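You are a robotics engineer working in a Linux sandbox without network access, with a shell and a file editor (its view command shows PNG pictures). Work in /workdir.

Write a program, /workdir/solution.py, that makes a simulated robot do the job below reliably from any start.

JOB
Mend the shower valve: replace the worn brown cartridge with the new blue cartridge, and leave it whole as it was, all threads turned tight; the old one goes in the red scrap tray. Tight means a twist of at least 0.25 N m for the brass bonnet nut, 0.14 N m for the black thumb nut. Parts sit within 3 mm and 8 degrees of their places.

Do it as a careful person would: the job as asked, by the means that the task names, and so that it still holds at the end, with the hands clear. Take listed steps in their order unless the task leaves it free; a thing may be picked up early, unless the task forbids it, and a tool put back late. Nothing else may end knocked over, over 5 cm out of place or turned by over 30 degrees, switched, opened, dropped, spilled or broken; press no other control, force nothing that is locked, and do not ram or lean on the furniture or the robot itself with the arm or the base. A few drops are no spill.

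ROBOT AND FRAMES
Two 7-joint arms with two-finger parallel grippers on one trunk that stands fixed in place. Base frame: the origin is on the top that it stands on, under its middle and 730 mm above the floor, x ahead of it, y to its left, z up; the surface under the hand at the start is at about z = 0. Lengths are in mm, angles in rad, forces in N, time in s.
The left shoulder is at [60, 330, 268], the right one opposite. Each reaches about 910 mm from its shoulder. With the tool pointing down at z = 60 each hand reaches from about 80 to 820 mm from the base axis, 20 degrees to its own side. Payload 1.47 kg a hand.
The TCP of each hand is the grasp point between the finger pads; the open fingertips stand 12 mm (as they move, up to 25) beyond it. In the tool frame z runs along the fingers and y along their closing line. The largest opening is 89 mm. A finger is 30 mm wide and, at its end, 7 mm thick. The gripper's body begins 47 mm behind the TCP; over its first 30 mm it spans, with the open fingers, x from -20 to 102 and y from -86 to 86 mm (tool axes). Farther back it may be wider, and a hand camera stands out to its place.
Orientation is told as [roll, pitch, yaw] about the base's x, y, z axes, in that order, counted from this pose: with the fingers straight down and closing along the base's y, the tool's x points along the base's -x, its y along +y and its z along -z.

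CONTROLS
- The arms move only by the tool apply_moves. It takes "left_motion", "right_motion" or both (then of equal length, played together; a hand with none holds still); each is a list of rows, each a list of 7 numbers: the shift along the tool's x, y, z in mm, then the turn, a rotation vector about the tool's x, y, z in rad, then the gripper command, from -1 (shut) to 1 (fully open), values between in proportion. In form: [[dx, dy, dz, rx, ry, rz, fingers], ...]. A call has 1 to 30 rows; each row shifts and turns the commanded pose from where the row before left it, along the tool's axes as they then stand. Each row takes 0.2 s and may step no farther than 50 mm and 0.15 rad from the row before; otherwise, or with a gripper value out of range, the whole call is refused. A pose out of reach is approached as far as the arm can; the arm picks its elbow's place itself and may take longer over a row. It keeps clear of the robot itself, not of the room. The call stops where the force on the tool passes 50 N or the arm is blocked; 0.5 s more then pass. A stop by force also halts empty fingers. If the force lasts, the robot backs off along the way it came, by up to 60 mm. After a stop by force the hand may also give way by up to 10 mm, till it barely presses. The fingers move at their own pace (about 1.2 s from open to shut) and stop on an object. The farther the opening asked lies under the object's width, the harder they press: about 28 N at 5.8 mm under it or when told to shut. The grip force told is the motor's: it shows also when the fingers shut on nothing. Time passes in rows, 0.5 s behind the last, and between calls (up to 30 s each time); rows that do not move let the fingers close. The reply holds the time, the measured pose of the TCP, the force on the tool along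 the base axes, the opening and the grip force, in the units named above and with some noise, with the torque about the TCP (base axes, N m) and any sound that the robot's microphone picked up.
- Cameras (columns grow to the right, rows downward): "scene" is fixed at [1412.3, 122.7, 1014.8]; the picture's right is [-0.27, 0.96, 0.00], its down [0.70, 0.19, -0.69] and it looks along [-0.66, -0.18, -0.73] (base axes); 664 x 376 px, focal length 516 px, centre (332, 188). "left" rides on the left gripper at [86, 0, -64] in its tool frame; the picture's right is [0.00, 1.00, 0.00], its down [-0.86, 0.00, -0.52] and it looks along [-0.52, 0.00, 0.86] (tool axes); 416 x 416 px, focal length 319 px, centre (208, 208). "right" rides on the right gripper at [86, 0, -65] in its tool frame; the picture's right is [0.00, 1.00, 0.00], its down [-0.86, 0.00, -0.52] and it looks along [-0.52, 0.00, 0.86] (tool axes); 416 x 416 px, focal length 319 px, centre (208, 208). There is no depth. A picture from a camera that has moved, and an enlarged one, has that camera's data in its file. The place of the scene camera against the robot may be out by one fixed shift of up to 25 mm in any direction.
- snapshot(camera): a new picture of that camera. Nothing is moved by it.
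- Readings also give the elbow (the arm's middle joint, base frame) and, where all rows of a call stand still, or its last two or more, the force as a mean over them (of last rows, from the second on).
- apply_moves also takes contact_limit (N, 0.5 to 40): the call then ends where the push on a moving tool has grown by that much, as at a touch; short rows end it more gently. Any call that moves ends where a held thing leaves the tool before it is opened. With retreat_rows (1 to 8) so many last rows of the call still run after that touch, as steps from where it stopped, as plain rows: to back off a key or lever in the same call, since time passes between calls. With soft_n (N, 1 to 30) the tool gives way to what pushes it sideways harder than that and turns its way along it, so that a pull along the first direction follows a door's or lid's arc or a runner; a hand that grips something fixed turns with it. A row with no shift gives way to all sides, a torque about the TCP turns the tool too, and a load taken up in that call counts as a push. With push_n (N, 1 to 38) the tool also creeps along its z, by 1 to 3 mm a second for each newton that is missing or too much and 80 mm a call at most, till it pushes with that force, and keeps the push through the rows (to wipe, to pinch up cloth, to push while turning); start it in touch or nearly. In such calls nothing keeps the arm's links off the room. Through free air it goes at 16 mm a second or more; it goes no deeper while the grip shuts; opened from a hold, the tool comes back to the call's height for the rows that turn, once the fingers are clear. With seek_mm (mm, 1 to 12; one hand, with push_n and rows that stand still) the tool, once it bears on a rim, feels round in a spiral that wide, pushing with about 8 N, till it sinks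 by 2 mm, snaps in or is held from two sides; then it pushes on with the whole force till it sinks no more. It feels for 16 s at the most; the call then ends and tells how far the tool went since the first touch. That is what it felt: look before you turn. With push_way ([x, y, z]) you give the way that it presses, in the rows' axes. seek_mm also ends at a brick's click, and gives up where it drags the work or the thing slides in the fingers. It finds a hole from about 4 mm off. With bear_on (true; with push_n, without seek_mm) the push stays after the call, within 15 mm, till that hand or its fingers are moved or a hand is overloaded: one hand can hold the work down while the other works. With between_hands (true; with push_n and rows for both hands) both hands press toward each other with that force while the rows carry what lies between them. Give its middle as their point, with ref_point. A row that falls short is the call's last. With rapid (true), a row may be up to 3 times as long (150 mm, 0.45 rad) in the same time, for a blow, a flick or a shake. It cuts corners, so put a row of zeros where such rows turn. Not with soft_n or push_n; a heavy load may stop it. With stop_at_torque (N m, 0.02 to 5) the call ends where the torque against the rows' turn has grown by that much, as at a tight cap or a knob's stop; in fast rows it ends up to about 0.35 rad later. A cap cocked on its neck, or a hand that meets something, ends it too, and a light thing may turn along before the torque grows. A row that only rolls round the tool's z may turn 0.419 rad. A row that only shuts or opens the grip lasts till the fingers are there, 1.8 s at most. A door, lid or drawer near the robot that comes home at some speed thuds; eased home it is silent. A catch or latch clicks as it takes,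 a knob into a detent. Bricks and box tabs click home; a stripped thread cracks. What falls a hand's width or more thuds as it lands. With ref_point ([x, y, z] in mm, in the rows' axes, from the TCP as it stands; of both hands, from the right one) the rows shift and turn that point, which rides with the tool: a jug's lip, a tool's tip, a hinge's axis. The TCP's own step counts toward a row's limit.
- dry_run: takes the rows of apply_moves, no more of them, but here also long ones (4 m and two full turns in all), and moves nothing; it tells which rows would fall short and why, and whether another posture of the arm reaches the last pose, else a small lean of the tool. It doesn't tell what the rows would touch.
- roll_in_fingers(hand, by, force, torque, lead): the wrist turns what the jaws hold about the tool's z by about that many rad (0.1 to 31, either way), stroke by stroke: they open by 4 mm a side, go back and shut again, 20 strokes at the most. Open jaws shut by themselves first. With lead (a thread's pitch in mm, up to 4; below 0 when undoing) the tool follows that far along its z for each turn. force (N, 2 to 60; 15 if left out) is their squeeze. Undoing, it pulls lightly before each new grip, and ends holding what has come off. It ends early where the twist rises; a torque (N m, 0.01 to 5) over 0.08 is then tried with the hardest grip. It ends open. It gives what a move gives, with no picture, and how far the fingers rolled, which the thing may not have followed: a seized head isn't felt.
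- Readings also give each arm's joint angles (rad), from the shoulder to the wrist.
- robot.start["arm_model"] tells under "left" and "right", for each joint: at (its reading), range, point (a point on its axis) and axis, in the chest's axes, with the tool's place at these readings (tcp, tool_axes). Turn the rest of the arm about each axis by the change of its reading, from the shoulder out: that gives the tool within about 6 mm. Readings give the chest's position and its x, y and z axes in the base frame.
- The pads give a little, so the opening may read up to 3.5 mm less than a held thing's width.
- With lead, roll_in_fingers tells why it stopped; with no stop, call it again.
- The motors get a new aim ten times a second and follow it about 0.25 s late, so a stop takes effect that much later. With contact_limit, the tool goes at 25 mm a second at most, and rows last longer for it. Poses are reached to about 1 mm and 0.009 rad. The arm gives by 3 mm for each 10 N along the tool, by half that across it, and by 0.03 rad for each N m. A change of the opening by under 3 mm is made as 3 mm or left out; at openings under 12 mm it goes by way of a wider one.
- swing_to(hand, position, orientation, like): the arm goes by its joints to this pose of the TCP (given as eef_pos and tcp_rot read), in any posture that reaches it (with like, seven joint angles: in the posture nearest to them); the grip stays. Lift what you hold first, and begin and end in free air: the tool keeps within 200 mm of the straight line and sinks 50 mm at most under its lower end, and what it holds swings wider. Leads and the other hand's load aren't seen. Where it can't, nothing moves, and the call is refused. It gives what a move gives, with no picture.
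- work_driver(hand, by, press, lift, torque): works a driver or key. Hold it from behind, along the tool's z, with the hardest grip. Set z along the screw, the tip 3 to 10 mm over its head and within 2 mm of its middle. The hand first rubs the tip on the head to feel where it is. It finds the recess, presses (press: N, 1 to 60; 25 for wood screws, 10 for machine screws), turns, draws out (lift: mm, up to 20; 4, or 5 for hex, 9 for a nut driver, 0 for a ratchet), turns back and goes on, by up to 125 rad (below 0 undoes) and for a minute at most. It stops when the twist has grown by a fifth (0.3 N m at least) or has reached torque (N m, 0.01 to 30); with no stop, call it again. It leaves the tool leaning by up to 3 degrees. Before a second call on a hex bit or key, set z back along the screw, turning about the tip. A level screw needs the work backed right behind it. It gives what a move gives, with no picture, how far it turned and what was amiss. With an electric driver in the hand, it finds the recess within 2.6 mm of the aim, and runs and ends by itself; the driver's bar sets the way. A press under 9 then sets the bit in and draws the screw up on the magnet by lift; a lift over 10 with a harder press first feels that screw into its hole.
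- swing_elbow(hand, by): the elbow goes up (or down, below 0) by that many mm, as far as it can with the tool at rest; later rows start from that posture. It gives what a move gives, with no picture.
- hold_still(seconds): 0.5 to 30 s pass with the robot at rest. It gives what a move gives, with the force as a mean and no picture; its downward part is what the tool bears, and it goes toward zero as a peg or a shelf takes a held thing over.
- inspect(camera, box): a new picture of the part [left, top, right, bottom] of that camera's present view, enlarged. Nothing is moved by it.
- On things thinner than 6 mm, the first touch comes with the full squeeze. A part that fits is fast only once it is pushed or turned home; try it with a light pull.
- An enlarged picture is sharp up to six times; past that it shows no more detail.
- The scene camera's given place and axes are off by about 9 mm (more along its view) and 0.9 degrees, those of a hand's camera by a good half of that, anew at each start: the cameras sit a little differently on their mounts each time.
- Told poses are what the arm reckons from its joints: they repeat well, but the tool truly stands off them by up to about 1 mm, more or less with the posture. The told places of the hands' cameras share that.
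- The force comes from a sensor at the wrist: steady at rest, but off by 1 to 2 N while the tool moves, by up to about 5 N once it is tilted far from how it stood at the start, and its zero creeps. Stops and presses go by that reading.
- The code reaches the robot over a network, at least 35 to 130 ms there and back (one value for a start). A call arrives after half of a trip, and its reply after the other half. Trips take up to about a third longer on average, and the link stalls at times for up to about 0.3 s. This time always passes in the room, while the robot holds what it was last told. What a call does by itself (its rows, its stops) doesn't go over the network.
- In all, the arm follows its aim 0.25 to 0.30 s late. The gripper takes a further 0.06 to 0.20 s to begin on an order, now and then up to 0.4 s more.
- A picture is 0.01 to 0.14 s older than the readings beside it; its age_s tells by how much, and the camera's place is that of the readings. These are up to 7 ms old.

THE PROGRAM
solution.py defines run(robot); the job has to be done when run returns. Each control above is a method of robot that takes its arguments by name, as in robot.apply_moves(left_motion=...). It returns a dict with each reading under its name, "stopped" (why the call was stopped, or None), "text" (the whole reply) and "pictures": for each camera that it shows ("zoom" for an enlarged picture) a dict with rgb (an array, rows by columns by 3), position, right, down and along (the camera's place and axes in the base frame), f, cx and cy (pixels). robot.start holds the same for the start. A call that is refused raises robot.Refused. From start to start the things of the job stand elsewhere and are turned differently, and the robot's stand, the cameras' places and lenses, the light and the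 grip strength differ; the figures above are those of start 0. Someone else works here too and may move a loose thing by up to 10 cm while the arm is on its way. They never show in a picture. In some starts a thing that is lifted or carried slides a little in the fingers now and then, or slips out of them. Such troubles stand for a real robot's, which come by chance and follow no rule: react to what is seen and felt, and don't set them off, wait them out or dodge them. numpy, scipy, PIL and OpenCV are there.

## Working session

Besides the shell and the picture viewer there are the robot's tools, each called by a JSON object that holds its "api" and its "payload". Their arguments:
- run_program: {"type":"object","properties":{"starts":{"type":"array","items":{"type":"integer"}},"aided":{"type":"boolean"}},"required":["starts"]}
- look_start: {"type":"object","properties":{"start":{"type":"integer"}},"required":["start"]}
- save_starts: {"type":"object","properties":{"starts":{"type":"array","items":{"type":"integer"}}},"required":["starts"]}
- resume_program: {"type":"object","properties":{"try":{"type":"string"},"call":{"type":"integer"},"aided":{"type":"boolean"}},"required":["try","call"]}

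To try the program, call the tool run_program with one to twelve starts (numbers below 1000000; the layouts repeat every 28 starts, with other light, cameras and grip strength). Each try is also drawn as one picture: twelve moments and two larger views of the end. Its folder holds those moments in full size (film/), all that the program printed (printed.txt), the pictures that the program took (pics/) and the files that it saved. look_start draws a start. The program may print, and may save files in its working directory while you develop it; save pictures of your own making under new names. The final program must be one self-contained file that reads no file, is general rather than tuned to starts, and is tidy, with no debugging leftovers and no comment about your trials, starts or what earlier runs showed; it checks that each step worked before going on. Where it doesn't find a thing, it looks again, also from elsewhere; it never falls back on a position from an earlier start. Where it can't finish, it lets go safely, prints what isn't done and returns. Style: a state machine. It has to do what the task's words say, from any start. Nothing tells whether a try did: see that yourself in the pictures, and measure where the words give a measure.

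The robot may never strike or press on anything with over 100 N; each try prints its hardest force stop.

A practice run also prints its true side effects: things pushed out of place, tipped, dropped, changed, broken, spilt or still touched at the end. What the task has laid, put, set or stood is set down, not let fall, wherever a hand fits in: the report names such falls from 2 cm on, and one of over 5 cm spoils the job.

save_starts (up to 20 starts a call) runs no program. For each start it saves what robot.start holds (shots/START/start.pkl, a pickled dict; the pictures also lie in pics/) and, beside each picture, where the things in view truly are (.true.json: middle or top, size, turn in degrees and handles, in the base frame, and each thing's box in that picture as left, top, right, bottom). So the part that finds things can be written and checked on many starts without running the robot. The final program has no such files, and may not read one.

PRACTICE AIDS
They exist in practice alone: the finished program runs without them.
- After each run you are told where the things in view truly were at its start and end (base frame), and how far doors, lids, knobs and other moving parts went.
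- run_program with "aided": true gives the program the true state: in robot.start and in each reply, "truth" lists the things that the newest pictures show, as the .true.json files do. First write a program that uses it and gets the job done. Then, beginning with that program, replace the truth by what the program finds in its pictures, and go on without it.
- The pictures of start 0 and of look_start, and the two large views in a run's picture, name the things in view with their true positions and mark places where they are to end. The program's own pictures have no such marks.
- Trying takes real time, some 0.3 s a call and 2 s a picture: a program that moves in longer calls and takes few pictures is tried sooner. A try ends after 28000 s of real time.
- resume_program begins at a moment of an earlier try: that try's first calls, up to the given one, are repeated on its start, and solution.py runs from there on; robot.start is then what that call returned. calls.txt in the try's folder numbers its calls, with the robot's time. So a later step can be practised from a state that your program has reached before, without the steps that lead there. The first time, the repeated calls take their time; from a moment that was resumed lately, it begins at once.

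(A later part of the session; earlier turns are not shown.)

```bash
cd /workdir && cat src/50_bench.py src/60_look.py
```

```text
# ---------------------------------------------------------------- the bench

class Bench:
    """All the things, where they are known to be, and the room between them."""

    def __init__(self):
        self.board = Thing("board", BOARD)
        self.valve = Thing("valve", VALVE, [("brass", NECK + PIPES + POSTS)])
        self.leaflet = Thing("leaflet", SHEET, [("paper", SHEET)], BEHIND_SHEET)
        self.tray = Thing("red scrap tray", TRAY, [("red", TRAY)])
        self.knob = Part("knob", KNOB, [("white", KNOB)], (0, 0, 139), 29, [(17, 44)],
                         STEM.at(0, 0, CARTRIDGE_SEAT))
        self.nuts = [thumb_nut(-60), thumb_nut(60)]
        self.plate = Part("cover plate", PLATE, [("grey", PLATE)], (0, 0, 118), 30, [(11, 40)], POSTS)
        self.bonnet = Part("brass bonnet nut", BONNET, [("brass", BONNET)], (0, 0, 88), 30, [(13, 50)],
                           NECK, 1.5, 0.35)
        self.old = cartridge("worn cartridge", [("brass", STEM), ("brown", BARREL)])
        self.new = cartridge("new cartridge", [("blue", BARREL), ("brass", STEM)])
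        self.new.seated = False
        self.parts = [self.knob, *self.nuts, self.plate, self.bonnet, self.old, self.new]

    def known(self, but=()):
        things = [self.valve, self.leaflet, self.tray, *self.parts]
        return [thing for thing in things if thing.pose is not None and thing not in but]

    def assembly(self):
        """The valve's shape with all that is on it."""
        return sum((part.shape.at(*part.seat) for part in self.parts if part.seated), VALVE)

    def seat_of(self, part):
        return self.valve.pose * Pose(part.seat)

    def put_valve(self, pose):
        self.valve.pose = pose
        for part in self.parts:
            if part.seated:
                part.pose = self.seat_of(part)

    def over_floor(self, points):
        """The heights of points over the board or, beside it, over the table."""
        if self.board.pose is None:
            return points[:, 2] - BOARD_TOP
        return np.minimum(points[:, 2], BOARD.distance(self.board.pose.local(points)))

    def among_things(self, points, but=(), enough=40.0):
        """How far each point is from the nearest thing, if that is less than enough."""
        room = np.full(len(points), enough)
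        for thing in self.known(but):
            local = thing.pose.local(points)
            near = np.linalg.norm(local - thing.solid.middle, axis=1) < thing.solid.radius + enough
            if near.any():
                room[near] = np.minimum(room[near], thing.solid.distance(local[near]))
        return room

    def room(self, tool, gap, load=None, but=()):
        """The least room round the hand and its load (a part and its pose in the tool)."""
        points, spare = hand_points(round(gap))
        points = tool(points)
        room = (self.among_things(points, but, 55.0) - spare).min()
        if load:
            room = min(room, self.among_things((tool * load[1])(load[0].skin), but).min())
        return room

    def headroom(self, tool, gap):
        """The least room under the hand."""
        points, spare = hand_points(round(gap))
        return (self.over_floor(tool(points)) - spare).min()

    def from_board_edge(self, points):
        """How far inside the board's edge each point lies, seen from above."""
        low, high = BOARD.boxes[0]
        local = self.board.pose.local(points)
        return np.minimum(local - low, high - local)[..., :2].min(-1)

    def in_sight(self, eye, point, clear, but=()):
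        """Whether nothing stands between the eye and a ball of that radius round the point."""
        steps = np.arange(clear, norm(eye - point), 3.0)[:, None]
        return self.among_things(point + steps * unit(eye - point), but).min() > 1

    def painted(self, colour, but=()):
        """The shapes and poses of the known things that show this colour."""
        alike = {"black": ("black", "blue"), "grey": ("grey", "white", "black")}.get(colour, (colour,))
        return [(piece, thing.pose) for thing in self.known(but) for name, piece in thing.paints
                if name in alike or thing is self.leaflet]

    def bare_spots(self, views):
        """The spots of a grid on the board round which the pictures show nothing but wood."""
        grid = np.mgrid[-400:401:5.0, -200:101:5.0].transpose(1, 2, 0)
        points = self.board.pose(np.dstack([grid, np.full(grid.shape[:2], BOARD_TOP)]))
        bare = np.zeros(grid.shape[:2], bool)
        for view in views:
            grey = view.tones.mean(-1)
            busy = np.hypot(cv2.Sobel(grey, -1, 1, 0), cv2.Sobel(grey, -1, 0, 1)) > 40
            plain = (view.colour("wood") > 0.5) & ~busy & ~view.behind_hand
            plain &= ~view.shadow_of([(thing.solid, thing.pose) for thing in self.known()])
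            plain[[0, -1]] = plain[:, [0, -1]] = False
            bare |= view.sample(plain.astype(np.float32), view.pixel(points)) > 0.5
        clearing = 5 * cv2.distanceTransform(np.pad(bare, 1).astype(np.uint8), cv2.DIST_L2, 5)[1:-1, 1:-1]
        return points[::4, ::4].reshape(-1, 3), clearing[::4, ::4].ravel()


# ---------------------------------------------------------------- moving about and finding things

class Scout:
    """The working arm as it moves clear of the things and finds them with its camera."""

    def __init__(self, robot, bench):
        self.arm, self.bench = Arm(robot, "right"), bench
        self.eye = Eye(robot.start["pictures"]["right"], self.arm.pose)
        self.front = 0.0                # the bearing from the valve away from the leaflet
        self.load = None                # the part in the fingers, and its pose in the tool
        self.spots = []

    # ---- moving

    def is_free(self, tool):
        gap = max(self.arm.gap, self.arm.opening)
        if self.load and self.bench.over_floor((tool * self.load[1])(self.load[0].skin)).min() < 15:
            return False
        return self.bench.room(tool, gap, self.load) > 18 and self.bench.headroom(tool, gap) > 12

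    def drawn_in(self, tool):
        """The pose, brought toward the shoulder if it lies too far out."""
        inward = -heading(self.arm.azimuth(tool.p))
        nearer = (tool.shifted(inward * distance) for distance in range(0, 150, 10))
        return next(filter(self.arm.reaches, nearer), tool)

    def route(self, goal):
        """Up, across and down to the goal, no higher than is needed to pass clear of everything."""
        start, roll = self.arm.aim, self.arm.roll_to(goal)
        for height in np.arange(min(start.p[2], goal.p[2]), 440, 15):
            up, over = [self.drawn_in(end.raised_to(height)) if height > end.p[2] else end for end in (start, goal)]
            path = line(up, over, 45, roll)
            if all(map(self.is_free, [up] + path[::-1])):
                break
        if up is not start:
            path = line(start, up, 25) + [up] + path
        if over is not goal:
            path = path + [over] + line(over, goal, 25)
        return path

    def travel(self, goal):
        self.arm.fly(self.route(goal))

    # ---- taking pictures

    def view(self, point=None, half=None, past_load=True):
        """A picture from where the hand is, enlarged to show `half` mm round the point."""
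        arm, eye, box = self.arm, self.eye, None
        if half is not None:
            local = (arm.pose * eye.mount).local(point)
            size = max(35.0, half * eye.f / local[2])
            if size < 0.85 * eye.centre.min():
                middle = np.clip(eye.centre + eye.f * local[:2] / local[2], size, 2 * eye.centre - size)
                box = [int(round(edge)) for edge in (*(middle - size), *(middle + size))]
        load = (self.load[0].shape, arm.pose * self.load[1]) if self.load and past_load else None
        return View(arm.picture(box), eye, arm.pose, arm.gap, load)

    def go_to_see(self, point, distance, side=None, size=30.0):
        """Brings the camera that far from the point, with a clear sight of it past the hand."""
        side = self.front if side is None else side
        sight = vec(-np.sin(9 * DEGREE), 0, np.cos(9 * DEGREE)) if self.load else self.eye.mount.axis
        outward = heading(self.arm.azimuth(point) - np.pi / 2)
        ways = [(turn, lean) for turn in wrap(around(12)) for lean in np.arange(0, 61, 15) * DEGREE]
        for turn, lean in sorted(ways, key=lambda way: abs(way[0]) + 2.5 * way[1]):
            R = rot(outward * lean) @ hand_axes(side + turn)
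            tool = Pose(point - R @ (self.eye.mount.p + distance * sight), R)
            camera = tool(self.eye.mount.p)
            if (self.arm.reaches(tool, 15) and camera[2] - point[2] > 0.55 * distance and self.is_free(tool)
                    and self.bench.in_sight(camera, point, size)):
                return self.travel(tool)
        raise Setback("there is no place to look from")

    def look(self, point, distance, half=None, side=None, size=30.0):
        self.go_to_see(point, distance, side, size)
        return self.view(point, half)

    def overview(self, point, height, roll):
        """A picture from high over the point, with the camera turned so far from outward."""
        self.travel(self.drawn_in(Pose(flat(point) + Z * height, hand_axes(self.arm.azimuth(point) + roll))))
        return self.view()

    # ---- the first look round

    def spot_valve(self, view):
        """The pose of the whole valve, told by its two black nuts on the grey plate, or None."""
        bench = self.bench
        nuts = sum((nut.shape.at(*nut.seat) for nut in bench.nuts), Shape())
        face = PLATE.at(*bench.plate.seat)
        thing = Thing("face", face + nuts, [("grey", face), ("black", nuts)])
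        dots = []
        for pixel, area in view.blobs("black"):
            point = view.at_height(pixel, 133)
            if 120 < area / view.scale(point) ** 2 < 1000 and norm(point - self.arm.shoulder) < 900:
                dots.append(point)
        found = []
        for a, b in [(a, b) for i, a in enumerate(dots) for b in dots[:i] if abs(norm(a - b) - 120) < 18]:
            paint = Paintwork(thing, a, [view])
            pose = paint.climb(Pose(flat(a + b) / 2, rot(Z * bearing(a - b))), SLIDE_AND_TURN, 4)
            found.append((paint.share(pose), pose))
        share, pose = max(found, key=lambda item: item[0], default=(0, None))
        return pose if share > 0.5 else None

    def learn_wood(self, views):
        ring = self.bench.valve.pose([r * heading(a) + Z * BOARD_TOP for r in (140, 180) for a in around(30)])
        colours = np.vstack([view.sample(view.rgb, view.pixel(ring[view.shows(ring)])) for view in views])
        warmth = np.log((colours[:, 0] + 6) / (colours[:, 2] + 6))
        wood = colours[(warmth > 0.35) & (warmth < 0.9)]
        if len(wood) > 10:
            self.eye.wood = np.median(wood, axis=0)
        for view in views:
            view.kept.clear()

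    def spot_leaflet(self, views):
        """The leaflet stands on one of the valve's long sides and faces it."""
        bench, found = self.bench, []
        leaflet = bench.leaflet
        paint = Paintwork(leaflet, bench.valve.place, views, [(bench.assembly(), bench.valve.pose)])
        for turn in (0, np.pi):
            starts = [bench.valve.pose * Pose((0, 0, 0), rot(Z * (turn + yaw)))
                      * Pose((0, away, 0), rot(X * LEAFLET_SLOPE))
                      for yaw in (-0.5, -0.25, 0, 0.25, 0.5) for away in (90, 130, 170, 210, 260)]
            pose = paint.climb(max(starts, key=paint.score), SLIDE_AND_TURN, 20)
            tipped = paint.climb(pose, WAYS, 20)
            found += [best_fit(SHEET, [pose], views, SLIDE_AND_TURN, 25), best_fit(SHEET, [tipped], views, WAYS, 25)]
        pose, agreed = max(found, key=lambda item: item[1])
        if agreed < 0.25:
            raise Setback("the leaflet is not to be seen")
        leaflet.pose = pose

    def survey(self, attempt):
        """Finds the valve, the board and the leaflet, and learns how the camera truly sits."""
        bench, arm = self.bench, self.arm
        stands = [(400, 37), (400, 0), (400, 70), (540, 25), (400, -40)]
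        for radius, angle in stands[attempt % len(stands):] + stands[:attempt % len(stands)]:
            views = [self.overview(arm.shoulder + radius * heading(angle * DEGREE), 400, 135 * DEGREE)]
            pose = self.spot_valve(views[0])
            if pose is not None:
                break
        else:
            raise Setback("the valve is not to be seen")
        views += [self.overview(pose.p, 370, roll * DEGREE) for roll in (135, 45, -45, -135)]
        face = sum((part.shape.at(*part.seat) for part in (bench.plate, *bench.nuts, bench.knob)), Shape())
        pose = fit_mount(face, pose, views, self.eye, 16)
        if agreement(face, pose, views) < 0.4:
            raise Setback("what looked like the valve is not")
        bench.put_valve(pose)
        self.learn_wood(views)
        self.spot_leaflet(views)
        if pose.local(bench.leaflet.place)[1] < 0:
            pose = pose * Pose((0, 0, 0), rot(Z * np.pi))
        bench.put_valve(pose)
        self.front = bearing(-pose.R[:, 1])
        near = [self.look(pose((0, 0, 130)), distance, None, self.front + turn * DEGREE, 60)
                for turn, distance in ((0, 175), (90, 190), (180, 175))]
        bench.put_valve(fit_mount(face, pose, views + near, self.eye, 3))
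        if agreement(face, bench.valve.pose, near) < 0.45:
            raise Setback("the pictures of the valve disagree")
        self.search_tray(views)
        self.search(bench.new, views)
        bench.board.pose = bench.valve.pose
        self.spots = bench.bare_spots(views)

    # ---- finding things

    def wide_views(self, first):
        """Pictures of the whole bench, one at a time, beginning with the place given."""
        valve = self.bench.valve.pose
        places = [valve((x, y, BOARD_TOP)) for x in (-300, 0, 300) for y in (-110, 120)]
        places = [flat(first) + Z * BOARD_TOP] + sorted(places, key=lambda place: norm(place - first))
        for turn in (0, np.pi, np.pi / 2):
            for place in places[:7 if turn < 2 else 3]:
                try:
                    yield self.look(place, 400, None, self.front + turn, 140)
                except Dropped:
                    raise
                except Setback:
                    continue

    def sightings(self, thing, view):
        """The pixels of the patches that might be the thing, the likeliest first."""
        name, piece = thing.paints[0]
        usual = np.prod(np.sort(np.ptp(piece.corners, axis=0))[1:])
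        found = []
        for pixel, area in view.blobs(name, self.bench.painted(name, [thing])):
            point = view.at_height(pixel, 30)
            size = area / view.scale(point) ** 2 / usual
            along, across, _ = self.bench.valve.pose.local(point)
            if 0.15 < size < 3.5 and abs(along) < 520 and -270 < across < 400:
                found.append((abs(np.log(size)), pixel))
        return [pixel for _, pixel in sorted(found, key=lambda item: item[0])]

    def fit_tray(self, point, views):
        tray = self.bench.tray
        paint = Paintwork(tray, point, views)
        starts = [Pose(flat(point) + Z * BOARD_TOP, rot(Z * yaw)) for yaw in around(8)[:4]]
        pose = max((paint.climb(start, SLIDE_AND_TURN, 8) for start in starts), key=paint.score)
        pose = fit(TRAY, pose, views, SLIDE_AND_TURN, 4)
        if paint.share(pose) < 0.5 or agreement(TRAY, pose, views) < 0.3:
            return False
        tray.pose = pose
        return True

    def search_tray(self, views=()):
        tray = self.bench.tray
        last = (tray if tray.pose is not None else self.bench.valve).place
        for view in chain(views, self.wide_views(last)):
            for pixel in self.sightings(tray, view):
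                if self.fit_tray(view.at_height(pixel, 30), list(views) if view in views else [view]):
                    return
        raise Setback("the tray is not to be seen")

    def locate_tray(self):
        place = self.bench.tray.place
        if not self.fit_tray(place, [self.look(place, 360, 130, size=90)]):
            self.search_tray()
            place = self.bench.tray.place
            self.fit_tray(place, [self.look(place, 360, 130, size=90)])

    def recognise(self, part, point, views):
        """The part's pose, whichever way up it lies near the point, or None."""
        name, piece = part.paints[0]
        paint = Paintwork(part, point, views, self.bench.painted(name, [part]))
        if part.round:
            turns = [rot(heading(yaw) * tilt * DEGREE) for tilt, count in ((0, 1), (50, 8), (90, 12), (180, 1))
                     for yaw in around(count)]
        else:
            turns = [rot(Z * yaw) for yaw in around(12)[:6]]
        step = part.shape.radius / 6
        poses = [paint.climb(Pose(point - R @ piece.middle, R), SHIFT, step) for R in turns]
        poses = [paint.climb(pose, WAYS, step) for pose in sorted(poses, key=paint.score)[-4:]]
        poses += [pose.nudged(np.r_[0, 0, 0, np.pi * pose.R[:, 0]], part.shape.middle) for pose in poses]
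        pose, agreed = best_fit(part.shape, poses, views, WAYS, 3, enough=1)
        lowest = pose(part.shape.corners)[:, 2].min()
        if agreed < 0.4 or paint.share(pose) < 0.2 or not -6 < lowest < 165:
            return None
        if pose.tilt < 4 * DEGREE:
            pose = pose.nudged(np.r_[0, 0, 0, rotvec(swing(pose.axis, Z))], part.shape.middle)
        return pose

    def examine(self, part, view, pixel):
        """Looks at a patch from two more sides. Gives the part's pose if that is what it is."""
        side, radius = attitude(view.tool)[1], part.shape.radius
        point, ray = view.at_height(pixel, 45), view.ray(pixel)
        second = self.look(point, 260 + radius, 90 + radius, side + np.pi / 2, 45)
        meetings = [meeting(view.camera.p, ray, second.camera.p, second.ray(other))
                    for other in self.sightings(part, second)]
        miss, point = min((m for m in meetings if -10 < m[1][2] < 190), key=lambda m: m[0], default=(99, point))
        if miss > 10 + radius / 2:
            return None
        views = [self.look(point, 170 + radius, 25 + radius, attitude(second.tool)[1] + turn, radius)
                 for turn in (0, -100 * DEGREE)]
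        return self.recognise(part, point, views)

    def search(self, part, views=(), last=None):
        part.pose, ruled_out = None, []
        for view in chain(views, self.wide_views(self.bench.valve.place if last is None else last)):
            for pixel in self.sightings(part, view)[:3]:
                point = view.at_height(pixel, 30)
                if sum(norm(point - other) < 30 for other in ruled_out) < 2:
                    part.pose = self.examine(part, view, pixel)
                    if part.pose is not None:
                        return
                    ruled_out.append(point)
        raise Setback("it is not to be seen")

    def confirm(self, part):
        """Looks at the part where it is thought to be. Tells whether it is there."""
        shape, pose, radius = part.shape, part.pose, part.shape.radius
        view = self.look(part.place, 175 + radius, 18 + radius, size=radius)
        ways = SLIDE if part.round and pose.tilt < 0.05 else SLIDE_AND_TURN
        paint = Paintwork(part, part.place, [view], self.bench.painted(part.paints[0][0], [part]))
        pose, agreed = best_fit(shape, [pose, paint.climb(pose, ways, 3)], [view], ways, 3)
        if agreed < 0.45 or paint.share(pose) < 0.2:
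            return False
        part.pose = pose
        return True

    def locate(self, part, last):
        if part.pose is None or not self.confirm(part):
            self.search(part, last=last if part.pose is None else part.place)

    def locate_valve(self, side=None):
        """Finds the valve anew. Gives the picture that shows it."""
        bench, shape = self.bench, self.bench.assembly()
        for turn in (0, 60 * DEGREE, -60 * DEGREE):
            pose = bench.valve.pose
            view = self.look(pose((0, 0, 115)), 225, 100, (self.front if side is None else side) + turn, 70)
            pose, agreed = best_fit(shape, [pose], [view], SLIDE_AND_TURN, 5)
            if agreed > 0.4:
                bench.put_valve(pose)
                return view
            wide = self.look(bench.valve.place, 380, None, size=120)
            shifts = sorted((vec(x, y, 0) for x in range(-105, 106, 15) for y in range(-105, 106, 15)), key=norm)
            pose, agreed = best_fit(shape, map(bench.valve.pose.shifted, shifts), [wide], SLIDE_AND_TURN, 10, 0.55)
            if agreed > 0.35:
                bench.put_valve(pose)
        raise Setback("the valve is not to be made out")
```

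```bash
cd /workdir && cat src/70_hand.py src/80_job.py
```

```text
# ---------------------------------------------------------------- handling parts

class Hold:
    """A way to take a part: the tool's pose, the width it shuts on and how far it opens for it."""

    def __init__(self, tool, width, opening, cost):
        self.tool, self.width, self.opening, self.cost = tool, width, opening, cost


class Fitter(Scout):
    """The working arm as it takes, carries, turns and presses parts."""

    PUSH = 37.0

    def __init__(self, robot, bench):
        super().__init__(robot, bench)
        self.failed = []                # tool poses that have led to setbacks

    def dislike(self, tool):
        """The cost of a tool pose for its lean, for its camera's side and for past setbacks."""
        lean, side = attitude(tool)
        again = sum(norm(tool.p - other.p) < 25 and norm(rotvec(tool.R.T @ other.R)) < 0.4 for other in self.failed)
        return norm(lean) + 0.3 * abs(wrap(side - self.front)) + 2 * again

    # ---- choosing holds and places

    def rate(self, part, tool, width):
        """The hold with the tool at this pose, or None if the hand cannot be there."""
        arm, bench = self.arm, self.bench
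        shut = part.pose.local(tool(hand_points(width + 3)[0]))
        if (not (arm.reaches(tool) and arm.reaches(tool.shifted(60 * Z))) or bench.headroom(tool, width) < 1
                or part.shape.distance(shut).min() < 0.5):
            return None
        for opening in (width + 15, width + 7):
            room = bench.room(tool, opening, but=[part])
            if room > 1.5:
                cost = self.dislike(tool) + 4 / min(room, 15) + (opening < width + 10)
                return Hold(tool, width, opening, cost)
        return None

    def holds_along(self, part):
        """Holds with the tool along the part's axis, as it has to be held on the valve."""
        if part.pose.tilt > 40 * DEGREE:
            return []
        turn = swing(Z, part.pose.axis)
        sides = self.front + around(12) if part.round else bearing(part.pose.R[:, 1]) + around(12)
        holds = [self.rate(part, Pose(part.pose((0, 0, part.grip)), turn @ hand_axes(side)), part.width)
                 for side in sides]
        return sorted(filter(None, holds), key=lambda hold: hold.cost)

    def holds_across(self, part):
        """Holds with the fingers closing level and square to the part's axis, at any lean."""
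        axis, holds = part.pose.axis, []
        sides = self.front + around(12) if norm(flat(axis)) < 0.15 else bearing(axis) + around(2)
        for side, lean, (height, width) in product(sides, np.arange(-40, 71, 10) * DEGREE, part.waists):
            R = hand_axes(side, lean)
            for depth in (13, 9, 5):
                tool = Pose(part.pose((0, 0, height)) - R[:, 2] * (finger_reach(width) - depth), R)
                hold = self.rate(part, tool, width)
                if hold:
                    hold.cost += 0.1 * (13 - depth)
                    holds.append(hold)
                    break
        return sorted(holds, key=lambda hold: hold.cost)

    def backed_off(self, part, tool, opening):
        """The tool drawn back along its axis till the fingers are clear of the part."""
        tips = fingers(round(opening)).corners * (1, 0, 1)
        for distance in range(10, 130, 5):
            back = tool.shifted(-distance * tool.axis)
            if back.local(part.pose(part.skin))[:, 2].min() > tips[:, 2].max() + 8 or distance >= 70:
                return back

    def can_approach(self, part, hold):
        hover = self.backed_off(part, hold.tool, hold.opening)
        way_in = line(hover.shifted(60 * Z), hover, 20) + line(hover, hold.tool, 10)
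        return (all(self.bench.room(pose, hold.opening, but=[part]) > 1 for pose in way_in)
                and self.arm.could_follow(self.route(hover) + [hold.tool]))

    def first_hold(self, part, holds):
        return next((hold for hold in holds[:8] if self.can_approach(part, hold)), None)

    def free_spots(self, part):
        """Bare spots on the board that leave room round the part, the handiest first."""
        bench, (points, clearing) = self.bench, self.spots
        size = np.linalg.norm(part.shape.corners[:, :2], axis=1).max()
        room = bench.among_things(points + 10 * Z, [part], size + 60) - size
        inset = bench.from_board_edge(points) - size
        good = (clearing > 0.7 * size + 8) & (room > 12) & (inset > 0)
        cost = (np.linalg.norm(points - flat(bench.valve.place), axis=1) + 3 * np.maximum(45 - room, 0)
                + 2 * np.maximum(70 - inset, 0))
        for loose in set(bench.known([part])) & {bench.tray, bench.new}:
            cost += np.maximum(220 - np.linalg.norm(points - flat(loose.place), axis=1), 0)
        return points[good][np.argsort(cost[good])]

    def place_for(self, part, grip, width, lying=False):
        """The tool pose that sets the part down on the board, standing or lying, or None."""
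        bench, options, spots = self.bench, [], self.free_spots(part)
        sides = self.front + around(12)
        for side, way in product(sides, (1, -1) if lying else (0,)):
            R = hand_axes(side)
            R = swing(R @ grip.axis, way * heading(side) if lying else Z) @ R
            turned = Pose((0, 0, 0), R) * grip
            offset = -flat(turned(part.shape.middle)) - Z * turned(part.shape.corners)[:, 2].min()
            points, spare = hand_points(width)
            if R[2, 2] < -0.25 and (Pose(offset, R)(points)[:, 2] - spare).min() > 1:
                cost = self.dislike(Pose(offset, R))
                options += [(cost + 0.02 * rank, Pose(spot + offset, R)) for rank, spot in enumerate(spots[:120])]
        for _, tool in sorted(options, key=lambda option: option[0])[:700]:
            foot = (tool * grip).p
            above = Pose(flat(foot) + Z * (foot[2] + part.grip), hand_axes(self.arm.azimuth(foot)))
            if (all(map(self.arm.reaches, (tool, tool.shifted(80 * Z), above.shifted(100 * Z))))
                    and all(norm(tool.p - other.p) > 40 for other in self.failed)
                    and all(bench.room(tool.shifted(rise * Z), width + 15, (part, grip), [part]) > 20
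                            for rise in (0, 40, 80))):
                return tool
        return None

    def place_in_tray(self):
        """The tool pose that lays the held cartridge in the tray, as flat as the hand can."""
        (part, grip), bench, options = self.load, self.bench, []
        tray = bench.tray.pose
        for end, turn, slope, slack in product((0, np.pi), (0, -15, 15, -30, 30), (24, 30, 38, 48, 60), (8, 20)):
            side = bearing(tray.R[:, 0]) + end + turn * DEGREE
            R = hand_axes(side, (90 - slope) * DEGREE)
            R = swing(R @ grip.axis, -R[:, 2]) @ R
            rim = (Pose((0, 0, 0), R) * grip)(part.shape.corners)
            foot = tray((0, 0, TRAY_FLOOR)) + heading(side) * (53 - slack)
            tool = Pose(foot - flat(R @ grip.p) - Z * rim[:, 2].min(), R)
            raised = tool.shifted(8 * Z)
            if (self.arm.reaches(tool, 2) and self.arm.reaches(tool.shifted(40 * Z), 2)
                    and bench.room(raised, part.width + 15, self.load) > 4
                    and all(bench.room(tool.shifted(rise * Z), 25, self.load, [bench.tray]) > 12 for rise in (0, 50))):
                options.append((slope + abs(turn) / 4 + slack / 3 + 20 * self.dislike(tool) * 0, tool))
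        for _, tool in sorted(options, key=lambda option: option[0])[:12]:
            if self.arm.could_follow(self.route(tool.shifted(35 * Z)) + [tool]):
                return tool
        raise Setback("the hand cannot get at the tray")

    # ---- taking and letting go

    def grasp(self, part, hold):
        arm = self.arm
        self.failed.append(hold.tool)
        arm.set_fingers(hold.opening)
        self.travel(self.backed_off(part, hold.tool, hold.opening))
        if not arm.feel(hold.tool) and norm(arm.pose.p - hold.tool.p) > 3:
            raise Setback("the fingers touched something on the way in")
        arm.set_fingers(0)
        if not hold.width - 4 < arm.gap < hold.width + 3:
            arm.set_fingers(max(hold.opening, arm.gap + 6))
            raise Setback(f"the fingers shut to {arm.gap:.0f} mm, not on it")
        self.failed.pop()
        arm.held_width = hold.width
        arm.relax()
        self.take_up(part)

    def take_up(self, part):
        grip = self.arm.pose.inverse() * part.pose
        self.load = part, grip.shifted(-Y * grip(part.shape.middle)[1])

    def lift(self):
        """Draws the held part straight up till it is free, against friction if need be."""
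        arm, (part, grip) = self.arm, self.load
        foot = (arm.pose * grip).p
        on_guide = norm(flat(foot - self.bench.seat_of(part).p)) < 8
        top = arm.pose.p[2] + max(12.0, part.mouth + 4 - foot[2] if on_guide else 0.0)
        part.seated, part.pose = False, None
        while arm.pose.p[2] < top - 1.5 and not arm.feel(arm.aim.raised_to(top), 5):
            for step in count():
                arm.lean_on(-2.5)
                if step > 1 and arm.force[2] > -2.5:
                    break
                if arm.force[2] < -44 or arm.pose.p[2] > top + 4:
                    self.lower_again()
                    raise Setback("it does not come free")

    def lower_again(self):
        while self.arm.force[2] < -3:
            self.arm.lean_on(2.5)
        part = self.load[0]
        self.let_go()
        part.seated = True

    def let_go(self):
        arm, (part, grip) = self.arm, self.load
        arm.relax()
        part.pose, self.load = arm.pose * grip, None
        arm.set_fingers(arm.gap + 15)
        self.draw_back(part)

    def draw_back(self, part):
        self.arm.aim = self.arm.pose
        self.arm.play(line(self.arm.aim, self.backed_off(part, self.arm.aim, self.arm.gap), 12))

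    def set_down(self, tool, clearance=25.0):
        """Lowers the held part till it touches what is under it, and lets go."""
        self.failed.append(tool)
        self.travel(tool.shifted(clearance * Z))
        if self.arm.feel(tool.shifted(-16 * Z), 3):
            raise Setback("there is nothing under it where it was to stand")
        if self.arm.pose.p[2] > tool.p[2] + 11:
            raise Setback("it touched something before it was down")
        self.failed.pop()
        self.let_go()

    def measure_grip(self):
        """Sees how the part lies in the fingers."""
        (part, grip), tool = self.load, self.arm.pose
        shape, pose = part.shape, tool * grip
        view = self.view(pose(shape.middle), shape.radius + 12, past_load=False)
        in_jaws = np.array([[*tool.R[:, 0], 0, 0, 0], [*tool.axis, 0, 0, 0], [0, 0, 0, *tool.R[:, 1]],
                            [0, 0, 0, *tool.axis]])
        slides = sorted(product((0, -4, 4), (0, 4, 8, -4), (0, -0.15, 0.15)), key=lambda s: norm(s * vec(1, 1, 25)))
        starts = (pose.nudged(vec(*slide, 0) @ in_jaws, grip.local((0, 0, 15))) for slide in slides)
        pose, agreed = best_fit(shape, starts, [view], in_jaws, 3, 0.62)
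        pose, agreed = best_fit(shape, [pose], [view], WAYS, 1)
        if agreed < 0.45:
            raise Setback("it is not to be made out in the fingers")
        self.load = part, tool.inverse() * pose

    # ---- work on the valve

    def unscrew(self, part):
        arm = self.arm
        for _ in range(7):
            arm.roll_in_fingers(by=-31, force=30, lead=-part.pitch)
            if "come off" in arm.text:
                arm.opening, arm.held_width = 0, part.width
                self.load = part, Pose((0, 0, part.grip), rot(X * np.pi))
                return
            self.load = None
        raise Setback("it does not come off its thread")

    def aim_at_guide(self, part):
        """The seat of the held part, as a close picture of its guide shows it."""
        valve = self.bench.valve.pose
        if not part.round:
            return valve * Pose(part.seat)
        top = valve(part.seat * (1, 1, 0) + Z * part.mouth)
        shape = part.guide + CARTRIDGE.at(0, 0, CARTRIDGE_SEAT) if part is self.bench.bonnet else part.guide
        pose, agreed = best_fit(shape, [valve], [self.view(top, part.guide.radius + 5)], SLIDE, 1.5)
        return (pose if agreed > 0.35 else valve) * Pose(part.seat)

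    def tool_at(self, seat):
        """The tool pose that puts the held part upright with its foot at the seat."""
        part, grip = self.load
        R = hand_axes(self.front)
        R = swing(R @ grip.axis, Z) @ R
        turn = 0.0 if part.round else wrap(2 * (bearing(seat.R[:, 0]) - bearing(R @ grip.R[:, 0]))) / 2
        tools = [Pose(seat.p - turned @ grip.p, turned) for turned in (rot(Z * turn) @ R, rot(Z * (turn + np.pi)) @ R)]
        return next(filter(self.arm.reaches, tools), tools[0])

    def slip_over(self, seat):
        """Lowers the held part onto its guide till it meets its seat, thread or seal."""
        arm, (part, grip) = self.arm, self.load
        tool = self.tool_at(seat)
        stem = CARTRIDGE_SEAT + 95 if part in (self.bench.plate, self.bench.bonnet) else 0
        self.travel(tool.shifted(Z * (max(part.mouth, stem) + 7 - seat.p[2])))
        for shift in [0 * X] + [r * heading(a) for r, n in ((0, 1), (1.0, 4), (1.9, 6)) for a in around(n) + r]:
            arm.fly(line(arm.aim, tool.shifted(shift + Z * (arm.aim.p[2] - tool.p[2]))))
            arm.feel(tool.shifted(shift - 2 * Z), 3)
            if (arm.pose * grip).p[2] < part.mouth - 2.5:
                return
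            arm.play([arm.aim.shifted(4 * Z)])
        raise Setback("it does not find its way on")

    def press_home(self, seat):
        arm, (part, grip) = self.arm, self.load
        for _ in range(70):
            if arm.force[2] > self.PUSH or (arm.pose * grip).p[2] < seat.p[2] - 8:
                break
            arm.lean_on(2.5)
        arm.relax()

    def screw_on(self, seat):
        """Turns the part that has just been put on its thread till it is tight."""
        arm, (part, grip) = self.arm, self.load
        arm.relax()
        part.pose, self.load = arm.pose * grip, None
        arm.set_fingers(part.width + 8)
        arm.fly(line(arm.aim, Pose(flat(seat.p) + Z * (part.pose.p[2] + part.grip), hand_axes(self.front))))
        for _ in range(7):
            arm.roll_in_fingers(by=31, force=20, lead=part.pitch, torque=part.twist)
            if "rose to the torque" in arm.text:
                break
        self.draw_back(part)
        if "rose to the torque" not in arm.text and False:
            raise Setback("it does not get tight")


# ---------------------------------------------------------------- the job

class Job:
    """The state machine. Each state is a method that does its work and gives the next state."""

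    MOST_SETBACKS = 7                   # for any one step

    def __init__(self, robot):
        self.robot = robot
        self.bench = bench = Bench()
        self.fitter = Fitter(robot, bench)
        self.steps = ([(part, self.park) for part in (bench.knob, *bench.nuts, bench.plate, bench.bonnet)]
                      + [(bench.old, self.scrap)]
                      + [(part, self.fit_on) for part in (bench.new, bench.bonnet, bench.plate, *bench.nuts, bench.knob)])
        self.setbacks = 0
        self.lost_at = None

    @property
    def part(self):
        return self.steps[0][0]

    def run(self):
        state = self.clear_left_arm
        while state is not None:
            try:
                state = state()
            except (Setback, self.robot.Refused) as setback:
                state = self.note(setback, state)

    def note(self, setback, state):
        print(f"{state.__name__}, {self.part.name if self.steps else 'valve'}: {setback}")
        fitter = self.fitter
        if isinstance(setback, Dropped):
            part = fitter.load[0]
            part.pose, part.seated, fitter.load = None, False, None
            self.lost_at = fitter.arm.pose.p
        if state == self.give_up:
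            return self.finish
        if state == self.finish:
            return None
        self.setbacks += 1
        return self.give_up if self.setbacks > self.MOST_SETBACKS else self.back_off

    # ---- states

    def clear_left_arm(self):
        arm = Arm(self.robot, "left")
        raised = arm.pose.raised_to(420)
        aside = Pose(flat(arm.shoulder) + (240, 190, 420), raised.R)
        arm.play(line(arm.aim, raised, 25) + [raised] + line(raised, aside))
        self.fitter.arm.fly(line(self.fitter.arm.aim, self.fitter.drawn_in(self.fitter.arm.aim.raised_to(380))))
        return self.choose

    def choose(self):
        if self.bench.board.pose is None:
            return self.survey
        if not self.steps:
            return self.finish
        if self.fitter.load:
            return self.steps[0][1]
        return self.take_off if self.part.seated else self.pick_up

    def survey(self):
        self.fitter.survey(self.setbacks)
        self.setbacks = 0
        return self.choose

    def take_off(self):
        fitter, part = self.fitter, self.part
        fitter.locate_valve()
        hold = fitter.first_hold(part, fitter.holds_along(part))
        if hold is None:
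            raise Setback("the hand cannot get at it")
        fitter.grasp(part, hold)
        if part.pitch:
            fitter.unscrew(part)
        fitter.lift()
        return self.choose

    def pick_up(self):
        fitter, part = self.fitter, self.part
        fitter.locate(part, self.lost_at)
        hold = fitter.first_hold(part, fitter.holds_along(part))
        if hold is None:
            return self.turn_upright
        fitter.grasp(part, hold)
        fitter.lift()
        return self.choose

    def turn_upright(self):
        """Stands a fallen or ill-placed part on the board, by way of its side if need be."""
        fitter, part = self.fitter, self.part
        holds = fitter.holds_across(part)
        for lying, hold in product((False, True), holds[:40]):
            place = fitter.place_for(part, hold.tool.inverse() * part.pose, hold.width, lying)
            if place is not None and fitter.can_approach(part, hold):
                fitter.grasp(part, hold)
                fitter.lift()
                fitter.set_down(place)
                if not lying:
                    part.pose = Pose(flat(part.pose.p) + Z * BOARD_TOP)
                return self.pick_up
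        raise Setback("the hand cannot get at it")

    def put_aside(self):
        fitter = self.fitter
        (part, grip), width = fitter.load, round(fitter.arm.gap)
        place = fitter.place_for(part, grip, width) or fitter.place_for(part, grip, width, lying=True)
        if place is None:
            raise Setback("there is no room to set it down")
        fitter.set_down(place)
        part.pose = place * grip
        return self.choose

    def park(self):
        self.put_aside()
        return self.next_step

    def scrap(self):
        fitter = self.fitter
        fitter.locate_tray()
        fitter.measure_grip()
        fitter.set_down(fitter.place_in_tray(), 35)
        return self.check_tray

    def check_tray(self):
        tray = self.bench.tray
        view = self.fitter.look(tray.place, 300, 90, size=90)
        floor = (view.silhouette(slab(58, 43, 29, 30), tray.pose) > 0) & ~view.behind_hand
        covered = (view.colour("red")[floor] < 0.5).sum() / view.scale(tray.place) ** 2
        self.part.pose, self.lost_at = None, tray.place
        if covered < 700:
            raise Setback("it is not in the tray")
        return self.next_step

    def fit_on(self):
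        fitter, part = self.fitter, self.part
        fitter.go_to_see(self.bench.valve.pose((0, 0, 115)), 225, size=70)
        fitter.measure_grip()
        fitter.locate_valve()
        seat = fitter.aim_at_guide(part)
        fitter.slip_over(seat)
        part.seated = True
        if part.pitch:
            fitter.screw_on(seat)
        else:
            fitter.press_home(seat)
            fitter.let_go()
        return self.check_seat

    def check_seat(self):
        part = self.part
        self.bench.put_valve(self.bench.valve.pose)
        view = self.fitter.locate_valve()
        seat = self.bench.seat_of(part)
        shape = STEM if part is self.bench.new else part.shape
        pose, agreed = best_fit(shape, [seat.shifted(rise * Z) for rise in (0, 4, 8, 14)], [view], RISE, 3, 0.6)
        if agreed < 0.3 or abs(pose.p[2] - seat.p[2]) > 2.2:
            raise Setback("it does not sit in its place")
        return self.next_step

    def next_step(self):
        self.steps.pop(0)
        self.setbacks = 0
        self.fitter.failed.clear()
        return self.choose

    def back_off(self):
        fitter, arm = self.fitter, self.fitter.arm
        arm.relax()
        if fitter.load:
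            fitter.lift()
            return self.put_aside if self.setbacks % 2 == 0 else self.choose
        arm.set_fingers(min(arm.gap + 8, WIDE_OPEN))
        arm.feel(arm.aim.shifted(-40 * arm.aim.axis), 6)
        return self.choose

    def give_up(self):
        if self.fitter.load:
            self.fitter.lift()
            self.put_aside()
        return self.finish

    def finish(self):
        for part, state in self.steps:
            print(f"Not done: {state.__name__.replace('_', ' ')}, {part.name}")
        arm = self.fitter.arm
        if not self.fitter.load:
            arm.play(line(arm.aim, self.fitter.drawn_in(arm.aim.raised_to(330)), 25))
        return None


def run(robot):
    Job(robot).run()
```

```bash
cd /workdir && cat tools/hook.py tools/build.sh tools/dev.py; ls runs | tail -5; nproc; free -g
```

```text
# ======== DEV HOOK
import pickle as _pk, time as _tm, functools as _ft, traceback as _tb
np.set_printoptions(precision=2, suppress=True, linewidth=220)
DEV = dict(stop_after=None, drops={}, quiet=False)
class _R:
    def __init__(s, r):
        s.r = r; s.start = r.start; s.Refused = r.Refused; s.n = 0; s.t = 0; s.truth = r.start.get('truth'); s.lean = []
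    def __getattr__(s, k):
        f = getattr(s.r, k)
        def g(**a):
            rep = f(**a); s.n += 1
            if 'truth' in rep and k in ('snapshot', 'inspect'): s.truth = rep['truth']
            if 't' in rep: s.t = rep['t']
            if k == 'dry_run':
                if 'short' in rep['text']: print('      dry:', rep['text'][:230])
            elif 'right_eef_pos' in rep:
                ex = [x[:120] for x in rep['text'].split('\n') if not x.startswith(('left_', 'right_', 'chest', 't:')) and 'joints allow' not in x]
                rows = a.get('right_motion', [])
                F = rep['right_wrist_force']
                if len(rows) == 1 and abs(abs(rows[0][2]) - 2.5) < .3 and not ex:
                    s.lean.append(f"{rep['right_eef_pos'][2]:.1f}:{F[2]:.0f}")
                else:
                    s.flush()
                    print(f"    #{s.n} t{s.t:.0f} {k[:5]}{len(rows)}{'c' if 'contact_limit' in a else ''}", rep['right_eef_pos'], rep['right_tcp_rot'], 'F', F, 'gap', rep['right_finger_gap'], 'j7', rep['right_joint angles'][6], *ex)
            return rep
        return g
    def flush(s):
        if s.lean: print('      lean', ' '.join(s.lean)); s.lean = []
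_G = {}
def _fmt(x):
    if isinstance(x, Pose): return f'P{x.p} tilt{np.degrees(x.tilt):.1f}@{np.degrees(bearing(x.axis)):.0f} yaw{np.degrees(bearing(x.R[:,0])):.1f}'
    if isinstance(x, Thing): return x.name
    if isinstance(x, Hold): return f'Hold({x.tool.p} lean{np.degrees(attitude(x.tool)[0])} side{np.degrees(attitude(x.tool)[1]):.0f} w{x.width} o{x.opening} c{x.cost:.2f})'
    if isinstance(x, (tuple, list)): return '(' + ' '.join(map(_fmt, x[:4])) + ')'
    if isinstance(x, float): return f'{x:.2f}'
    if isinstance(x, View): return f'v{getattr(x, "idx", "?")}'
    if callable(x) and hasattr(x, '__name__'): return x.__name__
    if isinstance(x, Shape): return 'S'
    return str(x)
def _trace(cls, names, pre=False):
    for n in names:
        def mk(f, n):
            @_ft.wraps(f)
            def g(self, *a, **k):
                _G['r'].flush()
                if pre:
                    print(f'== {n} [{self.part.name if self.steps else ""}] call {_G["r"].n} t{_G["r"].t:.0f} wall{_tm.time()-_G["t0"]:.0f}')
                    if DEV['stop_after'] and DEV['stop_after'](self, n): raise SystemExit
                t = _tm.process_time(); r = f(self, *a, **k); _G['r'].flush()
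                if not pre: print(f'  {n}', *map(_fmt, [x for x in a if not isinstance(x, list)]), '->', _fmt(r), f'cpu{_tm.process_time()-t:.1f}')
                return r
            return g
        setattr(cls, n, mk(getattr(cls, n), n))
_trace(Job, [n for n in ('survey take_off pick_up turn_upright put_aside park scrap check_tray fit_on check_seat back_off give_up finish hold_valve').split() if hasattr(Job, n)], True)
_trace(Fitter, 'spot_valve fit_tray recognise examine confirm first_hold place_in_tray aim_at_guide'.split())
_bf = best_fit
def best_fit(shape, starts, views, ways, reach, enough=0.75):
    r = _bf(shape, starts, views, ways, reach, enough); print('    fit', _fmt(views), _fmt(r)); return r
_fm = fit_mount
def fit_mount(shape, pose, views, eye, reach):
    r = _fm(shape, pose, views, eye, reach); print('    mount', _fmt(r), eye.mount.p, f'{agreement(shape, r, views):.2f}'); return r
_mg = Fitter.measure_grip
def _mg2(self):
    _mg(self); g = self.load[1]; print('  grip', g.p, 'tilt', np.degrees(g.axis[:2]), 'spin', round(np.degrees(bearing(g.R[:, 0])), 1))
Fitter.measure_grip = _mg2
_vw = Scout.view
def _vw2(self, point=None, half=None, past_load=True):
    v = _vw(self, point, half, past_load); v.idx = _G['i'] = _G.get('i', -1) + 1
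    cv2.imwrite(f'v{v.idx:03d}.png', v.rgb[:, :, ::-1].astype(np.uint8))
    P = lambda p: None if p is None else (p.p, p.R)
    b = self.bench; things = [b.board, b.valve, b.leaflet, b.tray, *b.parts]
    _pk.dump(dict(f=v.f, cx=v.centre[0] + .5, cy=v.centre[1] + .5, tool=P(v.tool), gap=v.gap, mount=P(self.eye.mount), wood=self.eye.wood, front=self.front,
                  load=self.load and (b.parts.index(self.load[0]), P(self.load[1])), past=past_load, poses=[P(t.pose) for t in things], seated=[p.seated for p in b.parts],
                  truth=_G['r'].truth), open(f'v{v.idx:03d}.pkl', 'wb'))
    if _G['r'].truth and not DEV['quiet']:
        print(f'    v{v.idx} T', '; '.join(f"{t['name'].split()[-2][:5]}{t['name'].split()[-1][:3]} {t.get('centre', t.get('top'))} {t.get('tilt', '')}" for t in _G['r'].truth if ' ' in t['name'] and 'board' not in t['name']).replace('.0', ''))
    return v
Scout.view = _vw2
def run(robot):
    _G.clear(); _G['r'] = r = _R(robot); _G['t0'] = _tm.time()
    try:
        _G['job'] = job = Job(r)
        if 'setup' in DEV: DEV['setup'](job)
        job.run()
    except SystemExit: pass
    except Exception: print(_tb.format_exc())
    r.flush(); print('END calls', r.n, 't', r.t, 'wall', round(_tm.time() - _G['t0']), 'cpu', round(_tm.process_time()))
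#!/bin/bash
# build.sh [dev] [extra python]
cd /workdir
if [ "$1" = dev ]; then cat src/*.py tools/hook.py > solution.py; echo "$2" >> solution.py; else cat src/*.py > solution.py; fi
python -c "exec(compile(open('solution.py').read(),'solution.py','exec'))" && wc -l solution.py
import glob,pickle,sys,time
_src=''.join(open(f).read() for f in sorted(glob.glob('/workdir/src/*.py')))
open('/tmp/sol_dev.py','w').write(_src)
exec(compile(_src,'/tmp/sol_dev.py','exec'))
np.set_printoptions(precision=2,suppress=True,linewidth=200)
def load(f,eye=None,gap=None):
    q=pickle.load(open(f,'rb')); s=q.get('state',{})
    if 'right_eef_pos' not in s:
        r=load('/workdir/runs/019_start5/v0.pkl'); v=View(q,eye,None,gap); v.tool=v.told*(r.told.inverse()*r.tool); return v
    tool=Pose(s['right_eef_pos'],Rotation.from_euler('xyz',s['right_tcp_rot']).as_matrix()@DOWN)
    v=View(q,eye or Eye(),tool,s['right_finger_gap']); v.truth=q.get('truth'); v.name=f; return v
def eye_of(s):
    M=pickle.load(open('/workdir/out/mounts.pkl','rb')); e=Eye(); e.mount=Pose(*M[s][2:]); return e
def bgr(view): return np.ascontiguousarray(view.rgb[:,:,::-1]).clip(0,255).astype(np.uint8)
def draw(view,items,k=1,hand=False):
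    im=cv2.resize(bgr(view),None,fx=k,fy=k,interpolation=cv2.INTER_CUBIC)
    if hand:
        c,_=cv2.findContours(cv2.resize(view.silhouette(fingers(view.gap),view.tool),None,fx=k,fy=k),cv2.RETR_LIST,cv2.CHAIN_APPROX_NONE); cv2.drawContours(im,c,-1,(0,0,255),1)
    for sh,po in items:
        _,px,_=view.edges_of(sh,po)
        for u in px[::2]: cv2.circle(im,tuple(int(round(16*((x+.5)*k-.5))) for x in u),12,(0,255,0),-1,cv2.LINE_AA,4)
    return im
def crop(view,items,P,half,size=400):
    c=view.pixel(P); r=half*view.scale(P); k=size/(2*r)
    M=np.array([[k,0,size/2-k*c[0]],[0,k,size/2-k*c[1]]])
    im=cv2.warpAffine(bgr(view),M,(size,size),flags=cv2.INTER_CUBIC)
    for sh,po in items:
        _,px,_=view.edges_of(sh,po)
        for u in px[::max(1,int(2.5/k))]: cv2.circle(im,tuple(int(round(16*x)) for x in M@[*u,1]),14,(0,255,0),-1,cv2.LINE_AA,4)
    return im
def sheet(ims,cols,f='/workdir/out/b.png'):
    ims=list(ims)
    while len(ims)%cols: ims.append(np.zeros_like(ims[0]))
    cv2.imwrite(f,np.vstack([np.hstack(ims[i:i+cols]) for i in range(0,len(ims),cols)]))
018_start5
018_start8
019_start5
020_start4
020_start8
2
               total        used        free      shared  buff/cache   available
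Mem:               3           0           3           0           0           3
Swap:              0           0           0
```

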